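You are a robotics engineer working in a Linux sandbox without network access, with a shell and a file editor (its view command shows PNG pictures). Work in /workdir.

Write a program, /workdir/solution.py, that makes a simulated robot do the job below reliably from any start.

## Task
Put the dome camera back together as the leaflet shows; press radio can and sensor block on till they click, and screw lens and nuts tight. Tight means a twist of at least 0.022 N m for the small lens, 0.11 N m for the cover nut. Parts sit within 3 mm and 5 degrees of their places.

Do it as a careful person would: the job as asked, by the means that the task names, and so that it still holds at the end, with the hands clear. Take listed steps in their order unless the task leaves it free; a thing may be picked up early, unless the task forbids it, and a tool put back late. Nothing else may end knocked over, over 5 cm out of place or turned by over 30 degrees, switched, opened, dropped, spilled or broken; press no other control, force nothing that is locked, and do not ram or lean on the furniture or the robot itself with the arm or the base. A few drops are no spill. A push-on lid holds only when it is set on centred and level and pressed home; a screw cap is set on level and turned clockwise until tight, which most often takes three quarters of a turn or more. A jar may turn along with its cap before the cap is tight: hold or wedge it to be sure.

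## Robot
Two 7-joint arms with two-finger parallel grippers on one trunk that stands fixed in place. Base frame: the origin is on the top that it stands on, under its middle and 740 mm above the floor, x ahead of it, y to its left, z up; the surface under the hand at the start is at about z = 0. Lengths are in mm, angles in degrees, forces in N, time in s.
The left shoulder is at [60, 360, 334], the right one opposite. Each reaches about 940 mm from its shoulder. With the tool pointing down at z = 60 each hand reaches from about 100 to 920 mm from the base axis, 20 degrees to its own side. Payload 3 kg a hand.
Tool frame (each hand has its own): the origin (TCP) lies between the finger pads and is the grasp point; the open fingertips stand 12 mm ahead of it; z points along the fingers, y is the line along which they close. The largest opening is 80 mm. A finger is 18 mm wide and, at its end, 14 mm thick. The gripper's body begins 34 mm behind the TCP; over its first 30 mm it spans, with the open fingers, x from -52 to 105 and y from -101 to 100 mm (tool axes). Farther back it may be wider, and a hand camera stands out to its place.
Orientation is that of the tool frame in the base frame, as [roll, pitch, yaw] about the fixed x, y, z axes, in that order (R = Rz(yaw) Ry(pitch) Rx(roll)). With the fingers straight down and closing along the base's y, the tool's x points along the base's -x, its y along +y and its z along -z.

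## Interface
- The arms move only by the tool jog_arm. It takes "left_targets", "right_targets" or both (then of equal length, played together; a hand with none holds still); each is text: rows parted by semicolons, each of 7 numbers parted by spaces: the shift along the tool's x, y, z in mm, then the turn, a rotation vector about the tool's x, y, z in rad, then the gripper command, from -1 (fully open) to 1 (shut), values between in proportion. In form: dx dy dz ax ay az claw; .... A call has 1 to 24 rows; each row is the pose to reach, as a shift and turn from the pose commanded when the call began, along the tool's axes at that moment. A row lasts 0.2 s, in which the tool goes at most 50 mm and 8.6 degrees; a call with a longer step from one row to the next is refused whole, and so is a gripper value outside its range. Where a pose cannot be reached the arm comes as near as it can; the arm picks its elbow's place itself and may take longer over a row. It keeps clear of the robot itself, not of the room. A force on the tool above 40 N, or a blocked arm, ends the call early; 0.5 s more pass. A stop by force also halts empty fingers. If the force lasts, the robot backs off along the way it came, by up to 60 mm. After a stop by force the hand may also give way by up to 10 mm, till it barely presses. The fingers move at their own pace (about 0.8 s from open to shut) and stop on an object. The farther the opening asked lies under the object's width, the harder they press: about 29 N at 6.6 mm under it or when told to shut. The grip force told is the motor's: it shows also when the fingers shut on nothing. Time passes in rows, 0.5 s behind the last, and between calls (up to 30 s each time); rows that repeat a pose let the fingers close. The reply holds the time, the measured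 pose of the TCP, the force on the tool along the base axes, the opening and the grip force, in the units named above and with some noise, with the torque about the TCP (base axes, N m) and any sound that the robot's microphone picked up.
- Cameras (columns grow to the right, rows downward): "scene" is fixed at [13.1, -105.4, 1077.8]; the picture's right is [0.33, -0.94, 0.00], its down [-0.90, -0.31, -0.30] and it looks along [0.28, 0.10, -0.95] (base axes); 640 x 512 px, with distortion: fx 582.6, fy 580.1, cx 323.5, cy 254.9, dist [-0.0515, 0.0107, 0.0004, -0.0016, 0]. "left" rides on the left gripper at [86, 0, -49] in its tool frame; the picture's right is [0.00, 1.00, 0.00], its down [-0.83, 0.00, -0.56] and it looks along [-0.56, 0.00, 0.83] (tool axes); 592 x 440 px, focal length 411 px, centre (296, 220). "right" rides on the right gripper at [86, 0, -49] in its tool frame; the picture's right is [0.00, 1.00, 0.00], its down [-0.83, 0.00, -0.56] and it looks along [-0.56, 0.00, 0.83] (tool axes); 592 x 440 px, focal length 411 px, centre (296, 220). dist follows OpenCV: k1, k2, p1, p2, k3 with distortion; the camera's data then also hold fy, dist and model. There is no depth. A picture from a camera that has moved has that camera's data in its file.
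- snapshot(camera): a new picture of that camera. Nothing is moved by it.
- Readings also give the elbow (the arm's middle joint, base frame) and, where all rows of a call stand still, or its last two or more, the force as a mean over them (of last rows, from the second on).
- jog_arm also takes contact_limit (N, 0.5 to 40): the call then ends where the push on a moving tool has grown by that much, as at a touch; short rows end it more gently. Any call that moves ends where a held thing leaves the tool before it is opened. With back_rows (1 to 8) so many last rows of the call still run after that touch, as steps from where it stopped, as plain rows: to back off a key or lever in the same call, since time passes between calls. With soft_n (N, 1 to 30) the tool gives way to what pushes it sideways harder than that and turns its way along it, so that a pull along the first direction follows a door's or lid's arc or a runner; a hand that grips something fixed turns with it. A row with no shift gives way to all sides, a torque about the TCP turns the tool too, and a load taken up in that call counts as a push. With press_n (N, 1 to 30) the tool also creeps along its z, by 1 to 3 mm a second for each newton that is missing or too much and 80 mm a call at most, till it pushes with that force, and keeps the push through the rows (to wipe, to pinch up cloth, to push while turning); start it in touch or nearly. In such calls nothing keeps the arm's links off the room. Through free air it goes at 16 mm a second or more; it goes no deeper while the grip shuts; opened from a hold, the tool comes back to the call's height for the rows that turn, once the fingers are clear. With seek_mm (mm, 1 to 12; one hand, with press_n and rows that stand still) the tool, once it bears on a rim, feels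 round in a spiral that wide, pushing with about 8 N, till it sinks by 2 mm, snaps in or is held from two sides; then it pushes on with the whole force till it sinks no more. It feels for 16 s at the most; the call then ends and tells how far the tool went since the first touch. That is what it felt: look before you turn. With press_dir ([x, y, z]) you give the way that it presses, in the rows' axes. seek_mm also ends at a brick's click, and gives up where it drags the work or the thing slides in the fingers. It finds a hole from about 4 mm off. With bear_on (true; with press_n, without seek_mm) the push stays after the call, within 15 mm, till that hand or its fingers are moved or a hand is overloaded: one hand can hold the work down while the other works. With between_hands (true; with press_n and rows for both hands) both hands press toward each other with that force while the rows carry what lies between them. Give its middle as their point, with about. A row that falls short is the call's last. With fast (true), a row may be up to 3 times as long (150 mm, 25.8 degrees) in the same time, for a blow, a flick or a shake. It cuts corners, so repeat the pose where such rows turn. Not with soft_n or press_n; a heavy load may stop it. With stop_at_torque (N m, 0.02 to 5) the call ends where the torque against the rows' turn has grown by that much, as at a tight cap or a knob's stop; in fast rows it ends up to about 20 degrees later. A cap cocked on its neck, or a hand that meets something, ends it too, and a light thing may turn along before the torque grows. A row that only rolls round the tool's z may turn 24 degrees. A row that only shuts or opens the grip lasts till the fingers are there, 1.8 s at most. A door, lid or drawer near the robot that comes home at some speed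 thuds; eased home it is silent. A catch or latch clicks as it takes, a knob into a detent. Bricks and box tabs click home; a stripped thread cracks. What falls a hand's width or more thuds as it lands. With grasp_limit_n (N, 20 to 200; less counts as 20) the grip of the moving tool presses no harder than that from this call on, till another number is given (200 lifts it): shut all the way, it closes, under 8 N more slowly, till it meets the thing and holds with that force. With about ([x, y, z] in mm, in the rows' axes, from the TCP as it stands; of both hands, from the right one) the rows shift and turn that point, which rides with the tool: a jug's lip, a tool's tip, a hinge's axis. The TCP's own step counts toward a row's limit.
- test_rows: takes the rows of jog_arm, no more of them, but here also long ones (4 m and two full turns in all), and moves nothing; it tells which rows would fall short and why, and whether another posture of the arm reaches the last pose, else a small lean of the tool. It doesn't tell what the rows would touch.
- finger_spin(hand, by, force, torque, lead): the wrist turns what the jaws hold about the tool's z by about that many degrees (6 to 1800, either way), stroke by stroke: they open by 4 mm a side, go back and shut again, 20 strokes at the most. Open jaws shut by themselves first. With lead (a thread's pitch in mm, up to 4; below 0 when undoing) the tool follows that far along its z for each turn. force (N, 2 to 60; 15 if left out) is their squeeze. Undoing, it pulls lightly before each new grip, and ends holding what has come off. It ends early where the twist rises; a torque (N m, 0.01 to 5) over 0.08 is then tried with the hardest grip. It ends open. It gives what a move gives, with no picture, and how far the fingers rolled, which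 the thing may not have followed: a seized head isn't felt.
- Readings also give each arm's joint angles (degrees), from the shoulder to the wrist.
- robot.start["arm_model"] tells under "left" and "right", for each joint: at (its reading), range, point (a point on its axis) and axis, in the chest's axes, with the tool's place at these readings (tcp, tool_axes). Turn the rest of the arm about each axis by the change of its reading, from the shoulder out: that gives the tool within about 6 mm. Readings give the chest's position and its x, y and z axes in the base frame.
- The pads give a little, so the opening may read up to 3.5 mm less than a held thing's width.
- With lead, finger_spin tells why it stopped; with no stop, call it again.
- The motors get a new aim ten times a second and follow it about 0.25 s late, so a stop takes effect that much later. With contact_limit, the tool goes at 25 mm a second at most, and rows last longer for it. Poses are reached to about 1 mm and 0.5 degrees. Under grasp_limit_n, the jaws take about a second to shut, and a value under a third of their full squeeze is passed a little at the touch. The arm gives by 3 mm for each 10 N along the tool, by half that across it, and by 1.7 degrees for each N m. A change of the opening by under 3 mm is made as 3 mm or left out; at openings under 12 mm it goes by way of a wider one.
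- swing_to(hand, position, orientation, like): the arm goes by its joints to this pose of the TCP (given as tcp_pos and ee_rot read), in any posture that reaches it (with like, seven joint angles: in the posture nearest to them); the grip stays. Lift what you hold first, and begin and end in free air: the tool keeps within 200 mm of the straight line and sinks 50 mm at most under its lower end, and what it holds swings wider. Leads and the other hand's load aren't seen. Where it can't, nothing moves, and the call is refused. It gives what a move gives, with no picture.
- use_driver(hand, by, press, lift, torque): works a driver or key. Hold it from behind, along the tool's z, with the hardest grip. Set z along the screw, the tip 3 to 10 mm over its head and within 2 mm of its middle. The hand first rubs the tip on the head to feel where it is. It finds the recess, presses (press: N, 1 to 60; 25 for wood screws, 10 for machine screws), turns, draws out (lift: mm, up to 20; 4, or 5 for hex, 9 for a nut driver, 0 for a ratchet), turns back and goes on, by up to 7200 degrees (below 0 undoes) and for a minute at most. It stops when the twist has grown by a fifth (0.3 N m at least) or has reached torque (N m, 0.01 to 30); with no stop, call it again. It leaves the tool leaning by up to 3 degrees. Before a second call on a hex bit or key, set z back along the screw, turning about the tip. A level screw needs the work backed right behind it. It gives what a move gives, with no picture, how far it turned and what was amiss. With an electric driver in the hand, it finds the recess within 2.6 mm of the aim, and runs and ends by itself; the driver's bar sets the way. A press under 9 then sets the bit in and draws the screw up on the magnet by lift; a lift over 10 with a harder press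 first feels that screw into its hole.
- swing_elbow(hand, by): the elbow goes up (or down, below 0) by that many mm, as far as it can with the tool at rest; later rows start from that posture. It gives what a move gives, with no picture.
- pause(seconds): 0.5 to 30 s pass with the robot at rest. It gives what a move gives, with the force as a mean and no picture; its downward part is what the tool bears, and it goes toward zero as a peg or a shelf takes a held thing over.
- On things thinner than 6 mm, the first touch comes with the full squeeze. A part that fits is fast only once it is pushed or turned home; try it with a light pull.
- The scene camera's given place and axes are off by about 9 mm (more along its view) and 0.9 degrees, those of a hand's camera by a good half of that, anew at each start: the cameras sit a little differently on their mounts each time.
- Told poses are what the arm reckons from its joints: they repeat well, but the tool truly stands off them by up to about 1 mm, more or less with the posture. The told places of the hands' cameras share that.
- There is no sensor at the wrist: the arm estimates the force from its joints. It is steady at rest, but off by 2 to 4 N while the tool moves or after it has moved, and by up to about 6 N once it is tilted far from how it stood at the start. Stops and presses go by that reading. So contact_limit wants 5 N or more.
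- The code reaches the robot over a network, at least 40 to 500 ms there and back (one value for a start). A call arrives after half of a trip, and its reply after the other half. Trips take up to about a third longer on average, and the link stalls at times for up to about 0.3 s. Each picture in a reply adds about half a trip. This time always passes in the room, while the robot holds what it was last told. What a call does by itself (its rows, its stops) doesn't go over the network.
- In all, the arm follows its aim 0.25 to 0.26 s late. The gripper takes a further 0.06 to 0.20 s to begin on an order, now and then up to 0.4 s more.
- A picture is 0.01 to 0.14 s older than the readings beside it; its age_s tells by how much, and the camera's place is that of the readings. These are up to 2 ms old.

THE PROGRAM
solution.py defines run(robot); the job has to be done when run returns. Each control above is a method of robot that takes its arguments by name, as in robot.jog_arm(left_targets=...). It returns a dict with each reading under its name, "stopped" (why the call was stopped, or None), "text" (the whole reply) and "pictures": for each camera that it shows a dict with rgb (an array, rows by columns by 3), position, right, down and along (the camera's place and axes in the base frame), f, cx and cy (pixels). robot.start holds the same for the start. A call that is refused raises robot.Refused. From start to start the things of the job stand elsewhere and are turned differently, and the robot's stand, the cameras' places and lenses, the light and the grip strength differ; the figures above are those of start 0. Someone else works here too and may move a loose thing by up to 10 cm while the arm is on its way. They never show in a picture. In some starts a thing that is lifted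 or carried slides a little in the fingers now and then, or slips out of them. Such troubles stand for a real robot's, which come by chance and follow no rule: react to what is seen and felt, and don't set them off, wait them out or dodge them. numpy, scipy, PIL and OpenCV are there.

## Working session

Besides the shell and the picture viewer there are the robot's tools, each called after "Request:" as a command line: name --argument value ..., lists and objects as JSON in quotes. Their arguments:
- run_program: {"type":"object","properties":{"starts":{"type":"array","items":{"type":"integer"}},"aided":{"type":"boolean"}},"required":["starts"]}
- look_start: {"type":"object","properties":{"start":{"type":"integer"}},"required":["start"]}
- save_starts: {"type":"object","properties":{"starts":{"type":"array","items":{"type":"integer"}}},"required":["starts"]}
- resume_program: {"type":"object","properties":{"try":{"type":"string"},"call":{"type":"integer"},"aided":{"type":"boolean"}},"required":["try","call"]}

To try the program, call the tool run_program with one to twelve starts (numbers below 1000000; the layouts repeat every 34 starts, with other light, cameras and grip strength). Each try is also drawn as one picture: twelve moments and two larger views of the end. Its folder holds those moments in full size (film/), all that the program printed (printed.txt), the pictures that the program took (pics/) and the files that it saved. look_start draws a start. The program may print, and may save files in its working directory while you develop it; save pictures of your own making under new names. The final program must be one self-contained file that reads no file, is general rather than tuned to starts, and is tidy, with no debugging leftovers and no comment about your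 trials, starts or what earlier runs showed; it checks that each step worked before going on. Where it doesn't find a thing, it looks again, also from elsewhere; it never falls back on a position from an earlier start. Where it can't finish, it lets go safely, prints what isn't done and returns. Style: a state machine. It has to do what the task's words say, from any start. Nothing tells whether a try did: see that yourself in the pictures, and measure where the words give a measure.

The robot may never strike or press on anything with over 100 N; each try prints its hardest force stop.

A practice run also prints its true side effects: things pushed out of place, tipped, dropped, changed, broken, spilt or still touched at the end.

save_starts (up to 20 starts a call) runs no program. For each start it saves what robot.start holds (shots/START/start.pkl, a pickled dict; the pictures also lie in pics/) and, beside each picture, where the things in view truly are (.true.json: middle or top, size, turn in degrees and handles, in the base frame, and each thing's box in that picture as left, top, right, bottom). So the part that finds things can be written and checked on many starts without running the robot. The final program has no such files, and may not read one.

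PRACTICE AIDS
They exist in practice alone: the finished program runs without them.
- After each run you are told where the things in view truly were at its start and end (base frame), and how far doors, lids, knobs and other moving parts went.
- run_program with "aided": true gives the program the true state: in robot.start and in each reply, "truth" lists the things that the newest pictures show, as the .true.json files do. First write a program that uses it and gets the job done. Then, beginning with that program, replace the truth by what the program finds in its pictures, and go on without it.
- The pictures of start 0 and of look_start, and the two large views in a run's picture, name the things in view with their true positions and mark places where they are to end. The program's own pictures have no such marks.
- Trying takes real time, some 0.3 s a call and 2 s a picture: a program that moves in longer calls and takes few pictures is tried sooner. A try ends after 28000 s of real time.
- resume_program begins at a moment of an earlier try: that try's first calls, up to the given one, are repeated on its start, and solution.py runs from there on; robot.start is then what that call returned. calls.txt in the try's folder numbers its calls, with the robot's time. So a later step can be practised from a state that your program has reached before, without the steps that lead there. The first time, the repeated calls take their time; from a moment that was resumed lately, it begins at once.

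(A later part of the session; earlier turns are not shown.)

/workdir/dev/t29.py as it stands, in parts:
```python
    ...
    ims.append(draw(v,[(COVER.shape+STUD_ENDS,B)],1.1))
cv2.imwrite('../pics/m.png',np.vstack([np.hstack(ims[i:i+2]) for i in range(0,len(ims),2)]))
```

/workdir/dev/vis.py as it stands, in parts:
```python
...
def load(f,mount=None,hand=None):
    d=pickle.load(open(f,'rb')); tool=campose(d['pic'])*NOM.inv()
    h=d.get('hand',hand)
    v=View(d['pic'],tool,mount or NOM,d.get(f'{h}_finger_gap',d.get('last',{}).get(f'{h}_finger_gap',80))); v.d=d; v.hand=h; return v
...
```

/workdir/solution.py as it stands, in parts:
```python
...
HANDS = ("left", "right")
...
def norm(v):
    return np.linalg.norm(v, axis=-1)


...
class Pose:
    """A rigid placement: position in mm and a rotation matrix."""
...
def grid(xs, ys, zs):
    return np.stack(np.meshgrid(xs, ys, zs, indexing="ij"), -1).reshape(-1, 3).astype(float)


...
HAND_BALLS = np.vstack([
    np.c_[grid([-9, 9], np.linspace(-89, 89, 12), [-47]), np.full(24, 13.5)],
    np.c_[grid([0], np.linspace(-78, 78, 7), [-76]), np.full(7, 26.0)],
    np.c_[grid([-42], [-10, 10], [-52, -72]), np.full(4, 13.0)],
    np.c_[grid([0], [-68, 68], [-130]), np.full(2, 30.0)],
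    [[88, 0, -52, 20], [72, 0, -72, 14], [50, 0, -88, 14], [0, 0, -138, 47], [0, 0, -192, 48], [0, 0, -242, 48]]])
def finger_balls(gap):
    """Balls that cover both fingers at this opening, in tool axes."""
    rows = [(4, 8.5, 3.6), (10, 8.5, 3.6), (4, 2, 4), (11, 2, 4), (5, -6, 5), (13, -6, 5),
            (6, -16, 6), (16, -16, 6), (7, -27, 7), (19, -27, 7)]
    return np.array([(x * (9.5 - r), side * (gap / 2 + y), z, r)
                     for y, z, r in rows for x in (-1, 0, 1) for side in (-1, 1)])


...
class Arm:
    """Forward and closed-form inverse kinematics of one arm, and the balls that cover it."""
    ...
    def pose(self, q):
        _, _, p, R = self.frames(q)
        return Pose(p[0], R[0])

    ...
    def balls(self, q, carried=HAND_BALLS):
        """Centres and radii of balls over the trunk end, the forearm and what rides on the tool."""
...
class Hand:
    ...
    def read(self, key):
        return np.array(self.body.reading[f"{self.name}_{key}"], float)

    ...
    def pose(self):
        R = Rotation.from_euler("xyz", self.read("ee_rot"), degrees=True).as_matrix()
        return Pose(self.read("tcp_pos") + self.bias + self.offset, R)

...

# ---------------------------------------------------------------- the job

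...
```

```bash
cd /workdir/dev; cat > t30.py <<'E'
import sys, pickle, numpy as np
exec(open('../solution.py').read().split('# ---------------------------------------------------------------- the job')[0])
np.set_printoptions(precision=0, suppress=True, linewidth=200)
rows=[]
for s in (1,9,14,22):
    model,cp,ca,D=pickle.load(open(f'../runs/021_start{s}/self.pkl','rb'))
    chest=Pose(cp,np.array(ca).T); arms={n:Arm(model[n],chest) for n in HANDS}
    for name,own,q,oq,gap,why in D:
        a=arms[name]; o=arms[HANDS[name=='left']]
        c,r=a.balls(q, np.vstack([HAND_BALLS, finger_balls(gap)])); c=c[0]
        d=np.linalg.norm(c[19:,None]-c[None,:13],axis=2)-r[19:,None]-r[None,:13]
        co,ro=o.balls(oq); do=np.linalg.norm(c[10:,None]-co[0][None],axis=2)-r[10:,None]-ro[None]
        rows.append((s,name,own,q,why,d,do,a.pose(q).p))
print(arms['left'].range)
import matplotlib; matplotlib.use('Agg'); import matplotlib.pyplot as plt
fig,ax=plt.subplots(2,2,figsize=(12,10))
for s,name,own,q,why,d,do,p in rows:
    col='r' if 'body' in why else 'b' if not why else 'y'
    if own:
        ax[0,0].plot(d[:,:7].min(),d[:,7:].min(),col+'.')
        ax[0,1].plot(d.min(),q[5],col+'.')
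        ax[1,0].plot(q[6],q[5],col+'.')
    else:
        ax[1,1].plot(do.min(),p[2],col+'.')
        if why: print(s,name,q,p,round(do.min()),np.unravel_index(do.argmin(),do.shape),round(d.min()),why[:50])
ax[0,0].set_xlim(0,100); ax[0,0].set_ylim(0,100); ax[0,1].set_xlim(0,100); ax[1,1].set_xlim(0,100)
for a in ax.ravel(): a.grid()
plt.tight_layout(); plt.savefig('../pics/m.png',dpi=80)
E
python3 t30.py | head -70
```

```text
[[-164.  164.]
 [ -99.   99.]
 [-164.  164.]
 [   6.  174.]
 [-164.  164.]
 [ -33.  179.]
 [-209.  119.]]Traceback (most recent call last):
  File "/workdir/dev/t30.py", line 15, in <module>
    import matplotlib; matplotlib.use('Agg'); import matplotlib.pyplot as plt
    ^^^^^^^^^^^^^^^^^
ModuleNotFoundError: No module named 'matplotlib'
```

View /workdir/pics/m.png

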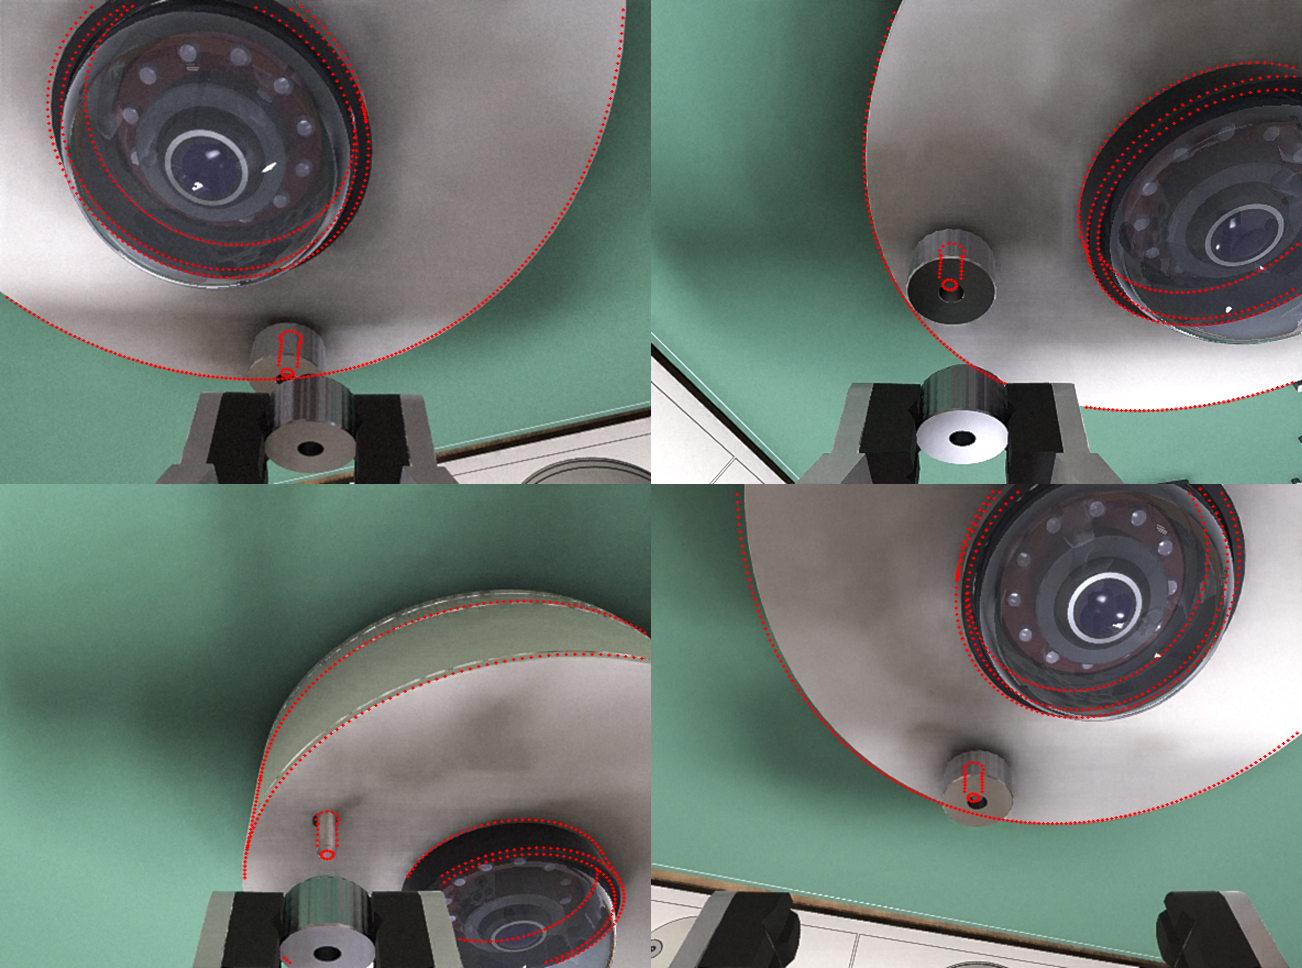

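```bash
cd /workdir/dev; python3 - <<'E'
import re
s=open('t30.py').read()
s=s[:s.index('import matplotlib')]
s+='''
B=[r for r in rows if 'body' in r[4] and r[2]]; F=[r for r in rows if not r[4] and r[2]]
def pct(v): return np.percentile(v,[0,2,10,25,50,75,90,98,100]) if len(v) else None
print('blocked col-limited', pct([r[5][:,:7].min() for r in B if r[5][:,:7].min()<r[5][:,7:].min()+12]))
print('blocked sh-limited', pct([r[5][:,7:].min() for r in B if r[5][:,:7].min()>=r[5][:,7:].min()+12]))
print('free col', pct([r[5][:,:7].min() for r in F])); print('free sh', pct([r[5][:,7:].min() for r in F]))
for j in range(13):
    print(j, 'free', np.sort([r[5][:,j].min() for r in F])[:8], 'blocked min', np.sort([r[5][:,j].min() for r in B])[:8])
print('free q6', np.sort([r[3][5] for r in F])[:60])
for r in sorted(F,key=lambda r:r[3][5])[:30]: print(r[3], round(r[5].min()))
for s,name,own,q,why,d,do,p in rows:
    if not own and why: print(s,name,q,p,round(do.min()),np.unravel_index(do.argmin(),do.shape),round(d.min()),why[10:50])
'''
open('t30.py','w').write(s)
E
python3 t30.py | head -120; grep -n "out of reach\|meet" ../runs/020_start*/log.txt | cut -c1-260 | head -30
```

```text
[[-164.  164.]
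 [ -99.   99.]
 [-164.  164.]
 [   6.  174.]
 [-164.  164.]
 [ -33.  179.]
 [-209.  119.]]
blocked col-limited [22. 23. 30. 32. 37. 40. 42. 45. 47.]
blocked sh-limited [ 9. 13. 16. 22. 26. 30. 35. 39. 43.]
free col [ 16.  42.  50.  69.  95. 113. 132. 149. 170.]
free sh [  8.  28.  42.  64.  96. 116. 130. 154. 165.]
0 free [35. 41. 43. 44. 44. 45. 46. 47.] blocked min [27. 28. 28. 30. 32. 33. 33. 35.]
1 free [35. 35. 37. 38. 40. 41. 41. 43.] blocked min [22. 23. 23. 24. 24. 26. 29. 29.]
2 free [28. 34. 37. 39. 40. 40. 41. 42.] blocked min [23. 27. 27. 28. 29. 29. 30. 30.]
3 free [16. 35. 36. 37. 41. 42. 43. 43.] blocked min [25. 28. 30. 30. 31. 32. 32. 33.]
4 free [17. 33. 37. 38. 42. 42. 43. 45.] blocked min [22. 28. 32. 34. 35. 35. 35. 35.]
5 free [29. 32. 32. 43. 47. 48. 48. 50.] blocked min [31. 32. 36. 37. 39. 41. 41. 43.]
6 free [19. 22. 49. 55. 57. 57. 58. 58.] blocked min [22. 34. 40. 41. 45. 48. 48. 49.]
7 free [21. 24. 26. 26. 27. 27. 27. 28.] blocked min [15. 18. 19. 19. 21. 21. 22. 23.]
8 free [32. 34. 59. 65. 66. 66. 66. 66.] blocked min [34. 52. 52. 53. 54. 54. 55. 56.]
9 free [ 8. 20. 22. 26. 29. 31. 32. 33.] blocked min [ 9. 14. 16. 16. 20. 22. 24. 24.]
10 free [68. 69. 70. 73. 74. 75. 76. 77.] blocked min [51. 68. 69. 70. 71. 73. 73. 73.]
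11 free [69. 74. 75. 75. 76. 76. 78. 78.] blocked min [55. 65. 71. 71. 71. 73. 73. 74.]
12 free [81. 85. 86. 86. 87. 87. 88. 88.] blocked min [70. 78. 82. 83. 83. 84. 84. 86.]
free q6 [-32. -29. -24. -24. -24. -24. -24. -24. -24. -24. -23. -23. -23. -23. -23. -23. -23. -23. -23. -23. -23. -23. -23. -23. -23. -23. -23. -23. -23. -23. -23. -23. -23. -23. -23. -23. -23. -23. -23.
 -23. -23. -23. -23. -23. -23. -23. -23. -23. -23. -23. -23. -23. -22. -22. -22. -22. -22. -22. -22. -22.]
[ 124.  -34. -114.  174.   74.  -32.   92.] 52
[  92.  -31. -115.  174.   75.  -29. -100.] 53
[  98.  -18. -110.  156.  135.  -24. -161.] 97
[  88.   17.  -64.  154. -138.  -24.   98.] 104
[ 127.  -27. -126.  174.   66.  -24.   54.] 53
[-114.  -17.  117.  153. -140.  -24.   93.] 109
[  22.   17.   65.  155.  138.  -24. -154.] 97
[ 125.  -16. -124.  151.  145.  -24.  -19.] 110
[ -12.   16.   57.  152.  144.  -24. -136.] 96
[ -81.  -16.  128.  150. -147.  -24. -172.] 124
[-106.  -16.  128.  150. -146.  -23.  -66.] 126
[  14.   16.   49.  149.  149.  -23. -151.] 104
[ -82.  -16.  128.  150. -147.  -23. -104.] 113
[-145.  -16.  128.  150. -147.  -23. -182.] 127
[ -91.  -16.  122.  152. -144.  -23. -145.] 101
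[ 140.  -16. -125.  151.  146.  -23.  -21.] 110
[-136.  -16.  127.  150. -146.  -23.  -19.] 125
[ -47.   16.   49.  149.  149.  -23. -179.] 127
[ 103.  -16. -120.  153.  142.  -23.  -43.] 97
[  91.  -16. -116.  154.  140.  -23. -168.] 102
[ -99.  -16.  125.  152. -145.  -23.   97.] 120
[-104.  -16.  126.  151. -146.  -23.   66.] 106
[ -32.   16.   52.  150.  148.  -23. -156.] 104
[ 139.  -16. -126.  151.  146.  -23.   65.] 122
[  65.   52.  -78.  154. -140.  -23.   58.] 90
[ -13.   15.   51.  150.  148.  -23. -166.] 110
[-121.  -26.  106.  152. -145.  -23.   54.] 91
[ 122.  -16. -124.  152.  146.  -23.  -32.] 102
[ 141.  -16. -119.  153.  143.  -23.   81.] 107
[-120.  -16.  120.  153. -142.  -23.  -14.] 109
1 left [ 27.  51.  55. 115. -19.  63.  54.] [  93. -139.   70.] 40 (np.int64(49), np.int64(4)) 213  3: the arm would meet the robot's body;
1 left [112.  36. -30. 123.  35.  30.  92.] [ 155. -184.   42.] 41 (np.int64(51), np.int64(2)) 230  5: the arm would meet the robot's body;
1 left [  72.   60.    3.   78.   -7.   19. -173.] [ 272. -410.   42.] 30 (np.int64(12), np.int64(4)) 262  4: the arm would meet the robot's body;
1 left [  95.   42.  -20.  108.    9.   24. -135.] [ 242. -268.   49.] 44 (np.int64(50), np.int64(4)) 239  5: the arm would meet the robot's body;
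1 right [ 88.  36. -11. 117.  14.  28.  30.] [202. 208.  32.] 36 (np.int64(37), np.int64(1)) 228  3: the arm would meet the robot's body;
1 right [-62. -50. 137. 110.  51.  41. 111.] [213. 223.  33.] 36 (np.int64(11), np.int64(7)) 255  5: the arm would meet the robot's body;
1 right [ 48.  33.  28. 119.  -8.  37.  67.] [166. 194.  70.] 40 (np.int64(37), np.int64(2)) 213  4: the arm would meet the robot's body;
1 right [113.  50. -44. 101.  46.  48. 100.] [238. 262.  69.] 16 (np.int64(11), np.int64(7)) 263  6: the arm would meet the robot's body;
1 right [ 106.   36.  -30.  122.  -15.   15. -103.] [230. 227.  71.] 41 (np.int64(49), np.int64(4)) 205  3: the arm would meet the robot's body;
1 right [ 95.  35. -12. 118.  14.  29. -49.] [135. 222.  41.] 36 (np.int64(45), np.int64(2)) 228  3: the arm would meet the robot's body;
1 right [ 96.  59. -32.  78.  26.  76. -17.] [247. 252.  40.] 5 (np.int64(12), np.int64(6)) 275  3: the arm would meet the other arm; sh
1 right [111.  51. -40. 102.  45.  44. 107.] [228. 257.  42.] 20 (np.int64(12), np.int64(6)) 262  3: the arm would meet the robot's body;
1 right [  58.   37.   18.  122.  -25.   13. -178.] [174. 228.  40.] 38 (np.int64(51), np.int64(2)) 199  5: the arm would meet the robot's body;
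9 left [ 97.  35. -14. 115.  16.  44.   1.] [ 129. -193.   41.] 29 (np.int64(49), np.int64(4)) 234  3: the arm would meet the robot's body;
9 left [  73.   54.    4.   80.  -37.   35. -106.] [ 270. -385.   73.] 18 (np.int64(56), np.int64(7)) 249  2: the arm would meet the other arm; sh
9 left [ 58.  35.  22. 121. -26.  29. 107.] [ 148. -201.   41.] 35 (np.int64(26), np.int64(1)) 200  1: the arm would meet the robot's body;
9 left [119.  39. -34. 123.  44.  31.  89.] [ 139. -182.   33.] 37 (np.int64(51), np.int64(1)) 234  5: the arm would meet the robot's body;
9 left [  72.   33.    5.  121.   -6.   26. -147.] [ 185. -197.   40.] 36 (np.int64(37), np.int64(1)) 211  3: the arm would meet the robot's body;
9 left [-61. -45. 139. 122. -28.  17. -72.] [ 227. -203.   41.] 38 (np.int64(50), np.int64(3)) 197  3: the arm would meet the robot's body;
9 left [ 20.  48.  63. 128. -64.  47. -46.] [  96. -161.   80.] 41 (np.int64(25), np.int64(3)) 171  3: the arm would meet the robot's body;
9 left [  97.   49.  -26.  110.   -6.   -7. -142.] [ 280. -312.   63.] 46 (np.int64(50), np.int64(4)) 229  4: the arm would meet the robot's body;
9 right [  94.   49.  -21.  102.   11.   11. -156.] [271. 323.  53.] 39 (np.int64(49), np.int64(4)) 248  1: the arm would meet the robot's body;
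9 right [ 44.  49.  32. 101.  -8.  51.  55.] [188. 230.  33.] 33 (np.int64(37), np.int64(1)) 240  5: the arm would meet the robot's body;
9 right [ 41.  40.  36. 119.  -6.  43.  56.] [131. 166.  41.] 36 (np.int64(25), np.int64(1)) 214  1: the arm would meet the robot's body;
9 right [ 60.  41.  14. 107. -17.  34.  22.] [234. 247.  43.] 38 (np.int64(25), np.int64(1)) 227  5: the arm would meet the robot's body;
9 right [  70.   58.    6.   77.   -6.   34. -185.] [263. 383.  40.] 26 (np.int64(12), np.int64(5)) 263  2: the arm would meet the robot's body;
9 right [109.  50. -38. 104.  44.  43.  69.] [243. 250.  43.] 30 (np.int64(11), np.int64(7)) 260  1: the arm would meet the robot's body;
9 right [  70.   45.    2.  104.  -17.    6. -162.] [263. 319.  52.] 36 (np.int64(14), np.int64(1)) 231  2: the arm would meet the robot's body;
9 right [ 80.  52.  -4.  83.  -4.  80. -10.] [217. 200.  32.] 10 (np.int64(12), np.int64(6)) 259  2: the arm would meet the robot's body;
9 right [ 46.  42.  29. 112. -36.  34.  58.] [214. 221.  33.] 35 (np.int64(37), np.int64(1)) 209  3: the arm would meet the robot's body;
14 left [108.  33. -30. 119.  29.  35.  -7.] [ 190. -209.   80.] 43 (np.int64(14), np.int64(3)) 234  3: the arm would meet the robot's body;
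14 left [  64.   48.    8.  102.  -22.    7. -168.] [ 262. -326.   41.] 34 (np.int64(25), np.int64(1)) 231  6: the arm would meet the robot's body;
14 left [ 99.  36. -23. 111.  22.  37.  68.] [ 207. -239.   79.] 33 (np.int64(12), np.int64(9)) 242  5: the arm would meet the robot's body;
14 left [ 86.  34.   2. 121. -49.  50. -32.] [ 157. -147.   31.] 40 (np.int64(50), np.int64(3)) 189  1: the arm would meet the robot's body;
14 left [ 103.   40.  -26.  111.   24.   48. -192.] [ 185. -197.   42.] 39 (np.int64(12), np.int64(9)) 243  4: the arm would meet the robot's body;
14 left [78. 50. -5. 87.  5. 43. 15.] [ 253. -317.   41.] 29 (np.int64(12), np.int64(6)) 260  5: the arm would meet the robot's body;
14 left [  59.   25.   23.  135.  -39.   13. -150.] [  82. -174.   82.] 33 (np.int64(51), np.int64(3)) 166  5: the arm would meet the robot's body;
14 left [  51.   42.   24.  108.  -29.   36. -169.] [ 214. -243.   40.] 38 (np.int64(37), np.int64(1)) 219  3: the arm would meet the robot's body;
14 left [ 81.  27.   4. 123. -22.  36. -50.] [ 127. -183.   69.] 14 (np.int64(56), np.int64(9)) 198  4: the arm would meet the robot's body;
14 right [ 108.   35.  -26.  126.   12.   17. -122.] [179. 190.  40.] 36 (np.int64(14), np.int64(1)) 213  5: the arm would meet the robot's body;
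14 right [  90.   37.  -12.  117.   16.   28. -134.] [195. 213.  32.] 34 (np.int64(14), np.int64(1)) 230  4: the arm would meet the robot's body;
14 right [ 36.  40.  46. 128. -55.  35. -73.] [ 89. 158.  41.] 34 (np.int64(26), np.int64(1)) 174  1: the arm would meet the robot's body;
14 right [ 72.  32.  11. 123. -53.  39. -43.] [157. 164.  32.] 41 (np.int64(49), np.int64(3)) 183  1: the arm would meet the robot's body;
14 right [  93.   31.  -10.  127.   13.   23. -108.] [139. 176.  32.] 35 (np.int64(14), np.int64(1)) 212  5: the arm would meet the robot's body;
14 right [78. 57. -3. 78. -2. 33. 15.] [255. 382.  40.] 8 (np.int64(12), np.int64(5)) 264  5: the arm would meet the other arm; sh
14 right [ 85.  40. -12. 109.  14.  33.  95.] [237. 238.  40.] 41 (np.int64(51), np.int64(1)) 240  3: the arm would meet the robot's body;
14 right [ 110.   50.  -40.  119.  -29.  -12. -107.] [244. 258.  39.] 32 (np.int64(14), np.int64(1)) 202  2: the arm would meet the robot's body;
14 right [-66. -42. 146. 117.  42.  34.  74.] [185. 204.  32.] 39 (np.int64(51), np.int64(1)) 243  3: the arm would meet the robot's body;
22 left [  32.   41.   46.  128.  -56.   35. -163.] [ 124. -156.   41.] 40 (np.int64(51), np.int64(1)) 174  1: the arm would meet the robot's body;
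22 left [ 78.  50.  -3.  83.   3.  47. 114.] [ 242. -337.   71.] 12 (np.int64(12), np.int64(6)) 262  2: the arm would meet the robot's body;
22 left [  88.   52.  -14.   84.   16.   45. -152.] [ 235. -330.   41.] 0 (np.int64(12), np.int64(6)) 267  5: the arm would meet the robot's body;
22 left [ 42.  63.  45.  79. -48.  58.   2.] [ 262. -335.   64.] 37 (np.int64(14), np.int64(2)) 246  2: the arm would meet the robot's body;
22 left [  22.   53.   54.  119.  -65.   46. -185.] [ 181. -184.   33.] 37 (np.int64(51), np.int64(1)) 188  3: the arm would meet the robot's body;
22 left [ 88.  29.  -7. 128. -59.  21. -62.] [ 146. -173.   41.] 33 (np.int64(25), np.int64(1)) 171  1: the arm would meet the robot's body;
22 left [74. 54. -2. 77. 17. 70. 28.] [ 217. -285.   43.] 33 (np.int64(12), np.int64(6)) 272  3: the arm would meet the robot's body;
22 left [  45.   47.   33.  105.  -38.   40. -175.] [ 213. -255.   41.] 40 (np.int64(37), np.int64(1)) 220  4: the arm would meet the robot's body;
22 left [ 101.   47.  -27.  121.   -4.  -16. -144.] [ 242. -261.   40.] 34 (np.int64(25), np.int64(1)) 212  1: the arm would meet the robot's body;
22 right [107.  33. -21. 125.  26.  26. -94.] [122. 187.  40.] 40 (np.int64(14), np.int64(1)) 223  6: the arm would meet the robot's body;
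22 right [ 85.  54. -15.  82.  17.  45.  70.] [270. 326.  32.] 23 (np.int64(12), np.int64(5)) 269  2: the arm would meet the robot's body;
22 right [102.  33. -17. 124.  21.  25. -95.] [129. 187.  32.] 38 (np.int64(14), np.int64(1)) 221  4: the arm would meet the robot's body;
22 right [108.  38. -23. 114.  -5.  47. -44.] [149. 182.  42.] 1 (np.int64(56), np.int64(7)) 223  5: the arm would meet the other arm; sh
22 right [ 80.  41.  -4. 103.   3.  37. -27.] [213. 272.  53.] 36 (np.int64(25), np.int64(2)) 243  2: the arm would meet the robot's body;
22 right [ 62.  42.  19. 106. -25.  48. -10.] [171. 226.  33.] 22 (np.int64(56), np.int64(6)) 225  3: the arm would meet the robot's body;
../runs/020_start2/log.txt:483:  #312 519.9 jog_a l  p[184.2 213.4  95.5] r[179.1, 23.0, 21.3] F[0.3, 0.8, 1.6] T[0.1, 0.07, 0.0] g79.8/0.1 {'left hand out of reach, approached as far as the arm can': "row 4 (row 4: the arm would meet the robot's body; short b
../runs/020_start2/log.txt:489:  #315 522.9 jog_a l  p[184.5 213.3  95.4] r[179.1, 23.0, 21.3] F[0.3, 0.6, 1.5] T[0.12, 0.07, -0.01] g26.9/0.0 {'left hand out of reach, approached as far as the arm can': "row 1 (row 1: the arm would meet the robot's body; shor
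../runs/020_start2/log.txt:490:  #316 523.8 jog_a l  p[183.4 213.3  93.2] r[179.1, 23.0, 21.3] F[0.2, -0.1, 1.5] T[0.11, -0.03, 0.02] g26.9/0.0 {'left hand out of reach, approached as far as the arm can': "row 1 (row 1: the arm would meet the robot's body; sho
../runs/020_start2/log.txt:491:  #317 524.6 jog_a l {'contact_limit': 6.0} p[183.4 213.3  93.3] r[179.1, 23.0, 21.3] F[0.2, -0.2, 1.3] T[0.12, -0.03, 0.01] g26.9/0.0 {'left hand out of reach, approached as far as the arm can': "row 1 (row 1: the arm would meet
../runs/020_start2/log.txt:492:  #318 525.6 jog_a l {'contact_limit': 6.0} p[183.4 213.5  92.3] r[179.1, 23.0, 21.3] F[0.9, 1.1, 1.2] T[0.04, -0.04, -0.1] g26.9/0.1 {'left hand out of reach, approached as far as the arm can': "row 2 (row 2: the arm would meet 
../runs/020_start2/log.txt:493:  #319 526.7 jog_a l {'contact_limit': 6.0} p[183.4 213.4  92.3] r[179.1, 23.0, 21.3] F[0.8, 1.2, 1.3] T[0.03, -0.04, -0.09] g26.9/0.1 {'left hand out of reach, approached as far as the arm can': "row 2 (row 2: the arm would meet
../runs/020_start23/log.txt:154:  #109 234.3 jog_a l  p[192.6 327.7  98.9] r[-179.8, 12.2, 4.5] F[-0.8, 0.7, 0.6] T[-0.11, -0.2, 0.2] g80.0/0.1 {'left hand out of reach, approached as far as the arm can': "row 1 (row 1: the arm would meet the robot's body; sho
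../runs/020_start23/log.txt:183:  #125 267.8 jog_a l {'contact_limit': 6.0} p[185.8 320.6  24.2] r[179.6, -48.1, 170.4] F[0.4, 1.8, 1.3] T[-0.16, -0.31, 0.31] g40.0/0.1 {'left hand out of reach, approached as far as the arm can': "row 5 (row 5: the arm would m
../runs/020_start23/log.txt:184:  #126 268.9 jog_a l {'contact_limit': 6.0} p[185.8 320.5  24. ] r[179.8, -48.1, 170.1] F[0.5, 2.0, 1.6] T[-0.17, -0.35, 0.33] g40.0/0.2 {'left hand out of reach, approached as far as the arm can': "row 2 (row 2: the arm would m
../runs/020_start4/log.txt:1090:  #686 1259.8 jog_a r  p[ 242.1 -390.3  112.9] r[180.0, 0.1, 16.0] F[-0.6, -2.4, -1.0] T[0.52, -0.1, 0.05] g29.9/0.1 {'right hand out of reach, approached as far as the arm can': "row 1 (row 1: the arm would meet the robot's bod
../runs/020_start4/log.txt:1091:  #687 1260.8 jog_a r {'contact_limit': 6.0} p[ 242.1 -390.2  112.9] r[180.0, 0.1, 15.9] F[-0.6, -2.3, -1.0] T[0.5, -0.1, 0.06] g29.9/0.1 {'right hand out of reach, approached as far as the arm can': "row 1 (row 1: the arm would
../runs/020_start4/log.txt:1092:  #688 1262.1 jog_a r {'contact_limit': 6.0} p[ 242.1 -390.2  112.8] r[180.0, 0.1, 15.9] F[-0.7, -2.5, -1.1] T[0.52, -0.1, 0.05] g29.9/0.2 {'right hand out of reach, approached as far as the arm can': "row 2 (row 2: the arm woul
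../runs/020_start4/log.txt:1093:  #689 1263.4 jog_a r {'contact_limit': 6.0} p[ 242.1 -390.2  112.9] r[180.0, 0.1, 15.9] F[-0.6, -2.5, -1.1] T[0.53, -0.1, 0.05] g29.9/0.1 {'right hand out of reach, approached as far as the arm can': "row 2 (row 2: the arm woul
../runs/020_start4/log.txt:1128:  #707 1299.0 jog_a r  p[ 101.3 -199.4  112.8] r[179.9, -0.3, 90.1] F[0.3, -0.9, -0.6] T[0.33, 0.01, 0.19] g29.3/0.1 {'right hand out of reach, approached as far as the arm can': "row 1 (row 1: the arm would meet the robot's bod
../runs/020_start4/log.txt:1129:  #708 1300.3 jog_a r {'contact_limit': 6.0} p[ 101.2 -199.5  108.7] r[179.9, -0.3, 90.1] F[0.1, -1.8, 0.1] T[0.37, -0.14, 0.14] g29.3/0.1 {'right hand out of reach, approached as far as the arm can': "row 2 (row 2: the arm woul
../runs/020_start4/log.txt:1130:  #709 1301.5 jog_a r {'contact_limit': 6.0} p[ 101.2 -199.6  108.7] r[179.9, -0.3, 90.1] F[-0.1, -1.7, 0.2] T[0.36, -0.16, 0.14] g29.3/0.0 {'right hand out of reach, approached as far as the arm can': "row 2 (row 2: the arm wou
../runs/020_start4/log.txt:1131:  #710 1302.8 jog_a r {'contact_limit': 6.0} p[ 101.2 -199.6  108.7] r[179.9, -0.3, 90.1] F[0.1, -1.8, 0.0] T[0.38, -0.14, 0.14] g29.3/0.0 {'right hand out of reach, approached as far as the arm can': "row 2 (row 2: the arm woul
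../runs/020_start4/log.txt:1243:  #779 1497.5 jog_a r  p[ 100.8 -202.2  110.4] r[-179.9, 0.1, 44.7] F[0.2, -0.2, -0.6] T[0.31, -0.06, 0.25] g30.1/0.1 {'right hand out of reach, approached as far as the arm can': "row 1 (row 1: the arm would meet the robot's bo
../runs/020_start4/log.txt:1244:  #780 1498.6 jog_a r {'contact_limit': 6.0} p[ 100.7 -202.3  110.4] r[-179.9, 0.1, 44.7] F[0.2, -0.2, -0.6] T[0.31, -0.07, 0.24] g30.1/0.1 {'right hand out of reach, approached as far as the arm can': "row 1 (row 1: the arm wou
../runs/020_start4/log.txt:1245:  #781 1499.8 jog_a r {'contact_limit': 6.0} p[ 100.7 -202.3  110.4] r[-179.9, 0.1, 44.7] F[0.2, -0.2, -0.6] T[0.31, -0.07, 0.25] g30.1/0.1 {'right hand out of reach, approached as far as the arm can': "row 2 (row 2: the arm wou
../runs/020_start4/log.txt:1246:  #782 1501.1 jog_a r {'contact_limit': 6.0} p[ 100.7 -202.3  110.4] r[-179.9, 0.1, 44.7] F[0.0, -0.2, -0.5] T[0.31, -0.09, 0.25] g30.1/0.1 {'right hand out of reach, approached as far as the arm can': "row 2 (row 2: the arm wou
../runs/020_start4/log.txt:1275:  #798 1541.6 jog_a r  p[ 259.  -389.6  117.1] r[177.7, 0.8, 120.5] F[0.1, -0.9, 0.7] T[0.25, -0.19, 0.08] g79.9/0.0 {'right hand out of reach, approached as far as the arm can': "row 3 (row 3: the arm would meet the robot's bod
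../runs/020_start4/log.txt:1306:  #813 1581.2 jog_a r  p[ 242.4 -390.7  112.1] r[-179.8, 0.1, 119.9] F[-0.7, -1.2, 0.3] T[0.48, -0.18, 0.29] g30.1/0.1 {'right hand out of reach, approached as far as the arm can': "row 1 (row 1: the arm would meet the robot's b
../runs/020_start4/log.txt:1307:  #814 1582.2 jog_a r {'contact_limit': 6.0} p[ 242.4 -390.7  112.1] r[-179.8, 0.1, 119.9] F[-0.7, -1.2, 0.2] T[0.48, -0.17, 0.29] g30.1/0.1 {'right hand out of reach, approached as far as the arm can': "row 1 (row 1: the arm wo
../runs/020_start4/log.txt:1308:  #815 1583.5 jog_a r {'contact_limit': 6.0} p[ 242.4 -390.7  112.1] r[-179.8, 0.1, 119.9] F[-0.7, -1.3, 0.3] T[0.49, -0.17, 0.3] g30.1/0.0 {'right hand out of reach, approached as far as the arm can': "row 2 (row 2: the arm wou
../runs/020_start4/log.txt:1309:  #816 1584.8 jog_a r {'contact_limit': 6.0} p[ 242.4 -390.7  112.1] r[-179.8, 0.1, 119.9] F[-0.6, -1.1, 0.3] T[0.47, -0.17, 0.29] g30.1/0.1 {'right hand out of reach, approached as far as the arm can': "row 2 (row 2: the arm wo
../runs/020_start4/log.txt:1315:  #820 1590.2 jog_a r  p[ 242.7 -390.5  115.9] r[-179.8, 0.1, 119.9] F[-0.6, -1.0, 0.0] T[0.52, -0.32, 0.31] g7.9/0.1 {'right hand out of reach, approached as far as the arm can': "row 2 (row 2: the arm would meet the robot's bo
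../runs/020_start4/log.txt:1345:  #836 1632.1 jog_a r  p[ 243.4 -388.7  113.2] r[180.0, -0.2, -134.9] F[-0.2, -1.1, 0.3] T[0.41, -0.19, 0.16] g29.5/0.0 {'right hand out of reach, approached as far as the arm can': "row 1 (row 1: the arm would meet the robot's 
../runs/020_start4/log.txt:1346:  #837 1633.2 jog_a r {'contact_limit': 6.0} p[ 243.4 -388.7  113.2] r[180.0, -0.2, -134.9] F[-0.2, -1.2, 0.4] T[0.42, -0.18, 0.16] g29.5/0.1 {'right hand out of reach, approached as far as the arm can': "row 1 (row 1: the arm w
../runs/020_start4/log.txt:1347:  #838 1634.5 jog_a r {'contact_limit': 6.0} p[ 243.4 -388.7  113.2] r[180.0, -0.2, -134.9] F[-0.3, -1.1, 0.3] T[0.41, -0.19, 0.16] g29.5/0.1 {'right hand out of reach, approached as far as the arm can': "row 2 (row 2: the arm w
```

```bash
cd /workdir/dev; cat spy.py; cat ln.sh; cat lg.sh; cat t8.py; cat build.py
```

```text
# ======== development only
import pickle, time, traceback, base64, zlib
np.set_printoptions(precision=2, suppress=True, linewidth=200)
_LOG = open('log.txt', 'w'); _N = {'call': 0, 'pic': 0, 'state': '', 't0': time.time()}
def log(*a): print(*a, file=_LOG, flush=True)
def _ps(P): return '%s y%.1f t%.1f' % (P.p.round(2), P.yaw, P.tilt)
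_call = Body.call
def call(self, control, **kw):
    try: r = _call(self, control, **kw)
    except Setback as e:
        log('  !!', control, str(e)[:300]); raise
    _N['call'] += 1; L = self.reading
    h = kw.get('hand') or ('left' if 'left_targets' in kw else 'right' if 'right_targets' in kw else _N.get('h', 'left')); _N['h'] = h
    opt = {k: v for k, v in kw.items() if k not in ('hand', 'position', 'like', 'orientation', 'left_targets', 'right_targets')}
    extra = {k: v for k, v in L.items() if v and not k.startswith(('left_', 'right_', 'chest', 'text', 'pictures', 'truth', 'clock', 'left joints', 'right joints', 'stops so', 'hardest'))}
    H = self.hands[h == 'right']
    log('  #%d %.1f %s %s %s p%s r%s F%s T%s g%s/%s %s' % (_N['call'], L['clock'], control[:5], h[0], opt or '', H.pose.p.round(1), L[h + '_ee_rot'], L[h + '_wrist_force'], L[h + '_torque'], L[h + '_finger_gap'], L[h + '_gripper_force'], extra or ''))
    if control == 'finger_spin' or 'seek_mm' in kw: log('     TEXT', ' | '.join(l for l in L['text'].split('\n') if not l.startswith(('left_', 'right_', 'chest', 'clock')))[:600])
    return r
Body.call = call
def picture(self, camera):
    r = self.robot.snapshot(camera=camera); _N['call'] += 1; _N['truth'] = r.get('truth'); _N['picture'] = r['pictures'][camera]
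    return r['pictures'][camera]
Body.picture = picture
_look = Hand.look
def look(self):
    v = _look(self); _N['pic'] += 1; J = _N['job']
    def th(t): return t and (t.kind.name, t.pose.p, t.pose.R, t.score)
    pickle.dump(dict(pic=_N['picture'], tool=(v.tool.p, v.tool.R), mount=(self.mount.p, self.mount.R), cast=self.cast, gap=self.gap, hand=self.name, state=_N['state'], truth=_N['truth'],
                     held=th(self.held), thing=th(J.thing), fitted=[th(t) for t in J.room.fitted], loose=[th(t) for t in J.room.loose], board=J.room.board.p, step=len(STEPS) - len(J.steps)), open('v%03d.pkl' % _N['pic'], 'wb'))
    log('  PIC v%03d' % _N['pic']); return v
Hand.look = look
def _wrap(owner, name, show):
    f = getattr(owner, name) if not isinstance(owner, dict) else owner[name]
    def g(*a, **k):
        r = f(*a, **k); show(r, *a, **k); return r
    g.__name__ = name
    setattr(owner, name, g) if not isinstance(owner, dict) else owner.__setitem__(name, g)
_wrap(globals(), 'calibrated', lambda r, *a: log('  cal', r[0].p, np.degrees(rotvec(r[0].R @ GIVEN_MOUNT.R.T)), _ps(r[1]), round(r[2], 2)))
_wrap(globals(), 'find_base', lambda r, *a: log('  base', r[0], r[1] and r[1].p))
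_wrap(globals(), 'identify', lambda r, k, v, *a: log('  identify', k.name, len(v), _ps(r.pose), round(r.score, 2)))
_wrap(Job, 'recognised', lambda r, s, t: log('  recognised', r, t.kind.name, _ps(t.pose), round(t.score, 2)))
_wrap(Job, 'scan', lambda r, s, *a, **k: log('  loose', [(t.kind.name.split()[0][:3] + t.kind.name.split()[-1][:3], *t.middle[:2].round().astype(int).tolist(), round(t.pose.tilt), round(t.score, 2)) for t in s.room.loose]))
_wrap(Grasps, 'plan', lambda r, *a: log('  plan', r and (r.hand.name, r.direct, round(r.cost), round(r.width, 1), round(r.pick.cost), r.pick.pose.p, r.pick.pose.R[:, 2], round(r.put.cost), r.put.pose.p, r.put.pose.R[:, 2])))
_wrap(globals(), 'sighting', lambda f, kind, view, pose, o: log('   sight', kind.name, 'd', (f.pose.p - pose.p)[:2], round(wrap(f.pose.yaw - pose.yaw), 1), 'sup %.2f n%d' % (f.support, f.count), 'at', _ps(f.pose)))
_sh = Job.sight_held
def sight_held(self, view, hand):
    before = hand.held.pose; _N['fits'] = []; r = _sh(self, view, hand); f = max(_N['fits'], key=lambda f: f.support)
    log('   held', r, 'd', hand.held.pose.p - before.p, 'sup %.2f n%d' % (f.support, f.count)); return r
Job.sight_held = sight_held
_fit = Fit.__init__
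def fit(self, *a, **k):
    _fit(self, *a, **k); _N['fits'] = _N.get('fits', [])[-20:] + [self]
Fit.__init__ = fit
_wrap(globals(), 'found_over', lambda r, place, step, *a: log('   found', _ps(place.inv() * r.pose), round(r.score, 2), [(t['centre'], t['yaw'], t['tilt'], t.get('foot_top_z')) for t in (_N['truth'] or []) if (step.kind.name.split()[-1] in t['name'] or t['name'] == 'dome base') and norm(np.array(t['centre'][:2]) - place.p[:2]) < 70]))
_wrap(Job, 'sink', lambda r, s: log('   sink', r, 'height %.1f' % s.height(), 'miss', (s.hand.pose.p - s.seat().p)[:2]))
_wrap(Job, 'bare', lambda r, s, *a: log('   bare', r))
_wrap(Pilot, 'route', lambda r, s, h, g: len(r) > 1 and log('   via', r[0].round(), 'from', h.q.round(), 'to', g.round()))
def _pack(J):
    def th(t): return t and (t.kind.name, t.pose.p, t.pose.R, t.score)
    return dict(n=len(J.steps), board=J.room.board.p, fitted=[th(t) for t in J.room.fitted], loose=[th(t) for t in J.room.loose],
                hands=[(h.mount.p, h.mount.R, h.cast, h.offset, h.bias, h.opening) for h in J.body.hands], model=_N['model'], call=_N['call'])
def _unpack(J, d):
    K = {k.name: k for k in (BASE, *[s.kind for s in STEPS])}
    def th(t): return Thing(K[t[0]], Pose(t[1], Rotation.from_matrix(t[2]).as_matrix()), t[3])
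    J.steps = J.steps[len(J.steps) - d['n']:]; J.room.board = Pose(d['board']); J.room.fitted = [th(t) for t in d['fitted']]; J.room.loose = [th(t) for t in d['loose']]; J.uncalibrated = []
    for h, (p, R, h.cast, h.offset, h.bias, h.opening) in zip(J.body.hands, d['hands']): h.mount = Pose(p, R); h.biases = [h.bias] * 5
    _N['call'] = d['call']
def run(robot):
    d = RESUME and pickle.loads(zlib.decompress(base64.b64decode(RESUME)))
    if d: robot.start['arm_model'] = d['model']
    _N['model'] = robot.start['arm_model']; J = _N['job'] = Job(robot)
    if d: _unpack(J, d)
    state = J.choose if d else J.wake; first = True
    if 'patch' in globals(): patch(J)
    while state:
        name = _N['state'] = state.__name__; log('%s [%s] real %.0f' % (name.upper(), J.steps[0].kind.name if J.steps else '', time.time() - _N['t0']))
        if name == 'choose':
            if not any(h.held for h in J.body.hands): pickle.dump(_pack(J), open('state%02d.pkl' % (len(STEPS) - len(J.steps)), 'wb')) if first or _N.get('n') != len(J.steps) else None
            first = False; _N['n'] = len(J.steps)
            if len(STEPS) - len(J.steps) >= UNTIL: break
        try: state = state()
        except Setback as e:
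            print('Setback in', name, J.steps[0].kind.name if J.steps else '', ':', str(e)[:110]); log('  SETBACK', e); J.attempt.setbacks += 1
            state = J.recover
        except Exception:
            print(traceback.format_exc()[-700:]); log(traceback.format_exc()); break
        if J.steps and J.attempt.setbacks >= SETBACKS or J.attempt.setbacks > MOST_SETBACKS + 6: break
    print('done %d, calls %d, pics %d, clock %.0f, real %.0f' % (len(STEPS) - len(J.steps), _N['call'], _N['pic'], J.body.reading['clock'], time.time() - _N['t0']))
#!/bin/bash
# ln.sh run from-call to-call
awk -v a="  #$2 " -v b=$3 '{if(match($0,/^  #[0-9]+/)){n=substr($0,4,RLENGTH-3)+0}} n>=A&&n<=b' A=$2 /workdir/runs/$1/log.txt | sed -E "s/; the commanded pose is now the measured one//; s/stopped in row ([0-9]+) \([a-z ]*\):/row \1/; s/array//g; s/'contact_limit'/cl/; s/the force on the tool changed by as much as was asked/TOUCH/; s/'(left|right) joints allow[^]]*\],? ?//; s/'head pan, tilt': \[[^]]*\],? ?//" | grep -v "pause" | if [ -z "$FULL" ]; then sed -E "s/ r\[[^]]*\]//; s/ T\[[^]]*\]//"; else cat; fi | cut -c1-${W:-230}
#!/bin/bash
# lg.sh dir from-regex to-regex
awk -v a="$2" -v b="$3" '$0~a{f=1} f&&b!=""&&$0~b{print;exit} f' /workdir/runs/$1/log.txt | sed -E "s/'stopped': ['\"](stopped in row [0-9]+)? ?(\([a-z ]*\))?:? ?(.{0,45})[^}]*(, 'heard'[^}]*)\}/STOP \3 \4}/; s/'stopped': ['\"](stopped in row [0-9]+)? ?(\([a-z ]*\))?:? ?(.{0,45})[^}]*/STOP \3/; s/\{'seconds': 0.5\}//; s/array//g; s/'contact_limit'/cl/" | grep -v "pause" | if [ -z "$FULL" ]; then sed -E "s/ r\[[^]]*\]//; s/ T\[[^]]*\]//"; else cat; fi | cut -c1-${W:-210}
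from vis import *
import json,os
from t7 import NM
class FakeRobot:
    Refused=Exception
    def __init__(s,st): s.start=st
def layout(s):
    st=pickle.load(open(f'../shots/{s}/start.pkl','rb')); T={}
    for f in glob.glob(f'../shots/{s}/**/*.true.json',recursive=True):
        d=json.load(open(f)); d=d if isinstance(d,list) else d.get('things',d)
        for t in d: T[t['name'],tuple(t['centre'])]=t
    return st,list(T.values())
def thing_of(t,board):
    K=NM[t['name']]; yaw=t['yaw']+{POWER:180,COVER:90,DESICCANT:90}.get(K,0)
    if K is MAINBOARD: yaw=-90
    c=np.array(t['centre']); R=turn(Z,yaw)
    if t['tilt']:
        l=board.inv()(c); out=-X if l[0]<-80 and abs(l[1])<390 else (Y*np.sign(l[1]) if abs(l[1])>380 else X)
        R=turn(np.cross(Z,out),t['tilt'])@R
    th=Thing(K,K.resting(R,c,t['foot_top_z'][0]+(3 if K is POWER and t['tilt'] else 0)))
    if t['tilt']>80: th=Thing(K,K.resting(R,c,0 if c[2]<K.height/2+6 and board.inv()(c)[0]<-110 else 8))
    if K is MAINBOARD: th.pose=th.pose.shifted(vec(0,9,0))
    return th
def world(s):
    st,T=layout(s); body=Body(FakeRobot(st)); room=Room()
    c=[t for t in T if t['name']=='camera mainboard'][0]['centre']; room.board=flat(c[0]-39,c[1]-255,8)
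    room.fitted=[Thing(BASE,room.board)]; room.loose=[thing_of(t,room.board) for t in T if t['name'] in NM]
    return body,room
if __name__=='__main__':
  for s in map(int,sys.argv[1:]):
    try: body,room=world(s)
    except IndexError: print(s,'no mainboard'); continue
    G=Grasps(Pilot(body,room)); o=''; t0=time.time()
    for step in STEPS:
        host=[t for t in room.fitted if t.kind is step.host][0]; goal=host.pose*step.place
        th=[t for t in room.loose if t.kind is step.kind]
        if th:
            p=G.plan(th[0],goal,body.hands,180)
            if not p: o+=f' [{step.kind.name} NONE {th[0].middle.round()} t{th[0].pose.tilt:.0f}]'
            elif p.direct: o+=' '+p.hand.name[0]+'%.0f'%p.cost
            else: o+=f' ({step.kind.name[:5]} {p.hand.name[0]} t{th[0].pose.tilt:.0f} c{p.pick.cost:.0f})'
            room.loose.remove(th[0])
        else: o+=' -'
        room.fitted.append(Thing(step.kind,goal))
    print(s,round(time.time()-t0),o,flush=True)
import sys,glob,base64,zlib,argparse,pickle
ap=argparse.ArgumentParser(); ap.add_argument('--final',action='store_true'); ap.add_argument('--resume'); ap.add_argument('--until',type=int,default=99); ap.add_argument('--setbacks',default='MOST_SETBACKS'); ap.add_argument('--patch')
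a=ap.parse_args(); s=''.join(open(f).read() for f in sorted(glob.glob('/workdir/src/[a-z]_*.py')))
if not a.final:
    s=s.replace('''        print(f"Fitted: {kind.name}")\n''','')
    r=None
    if a.resume: b=open(a.resume,'rb').read(); r=base64.b64encode(zlib.compress(b)).decode(); print('resume at call',pickle.loads(b)['call'])
    s+=open('/workdir/dev/spy.py').read()+f'\nRESUME={r!r}\nUNTIL={a.until}\nSETBACKS={a.setbacks}\n'+(open(a.patch).read() if a.patch else '')
compile(s,'solution.py','exec'); open('/workdir/solution.py','w').write(s)
```

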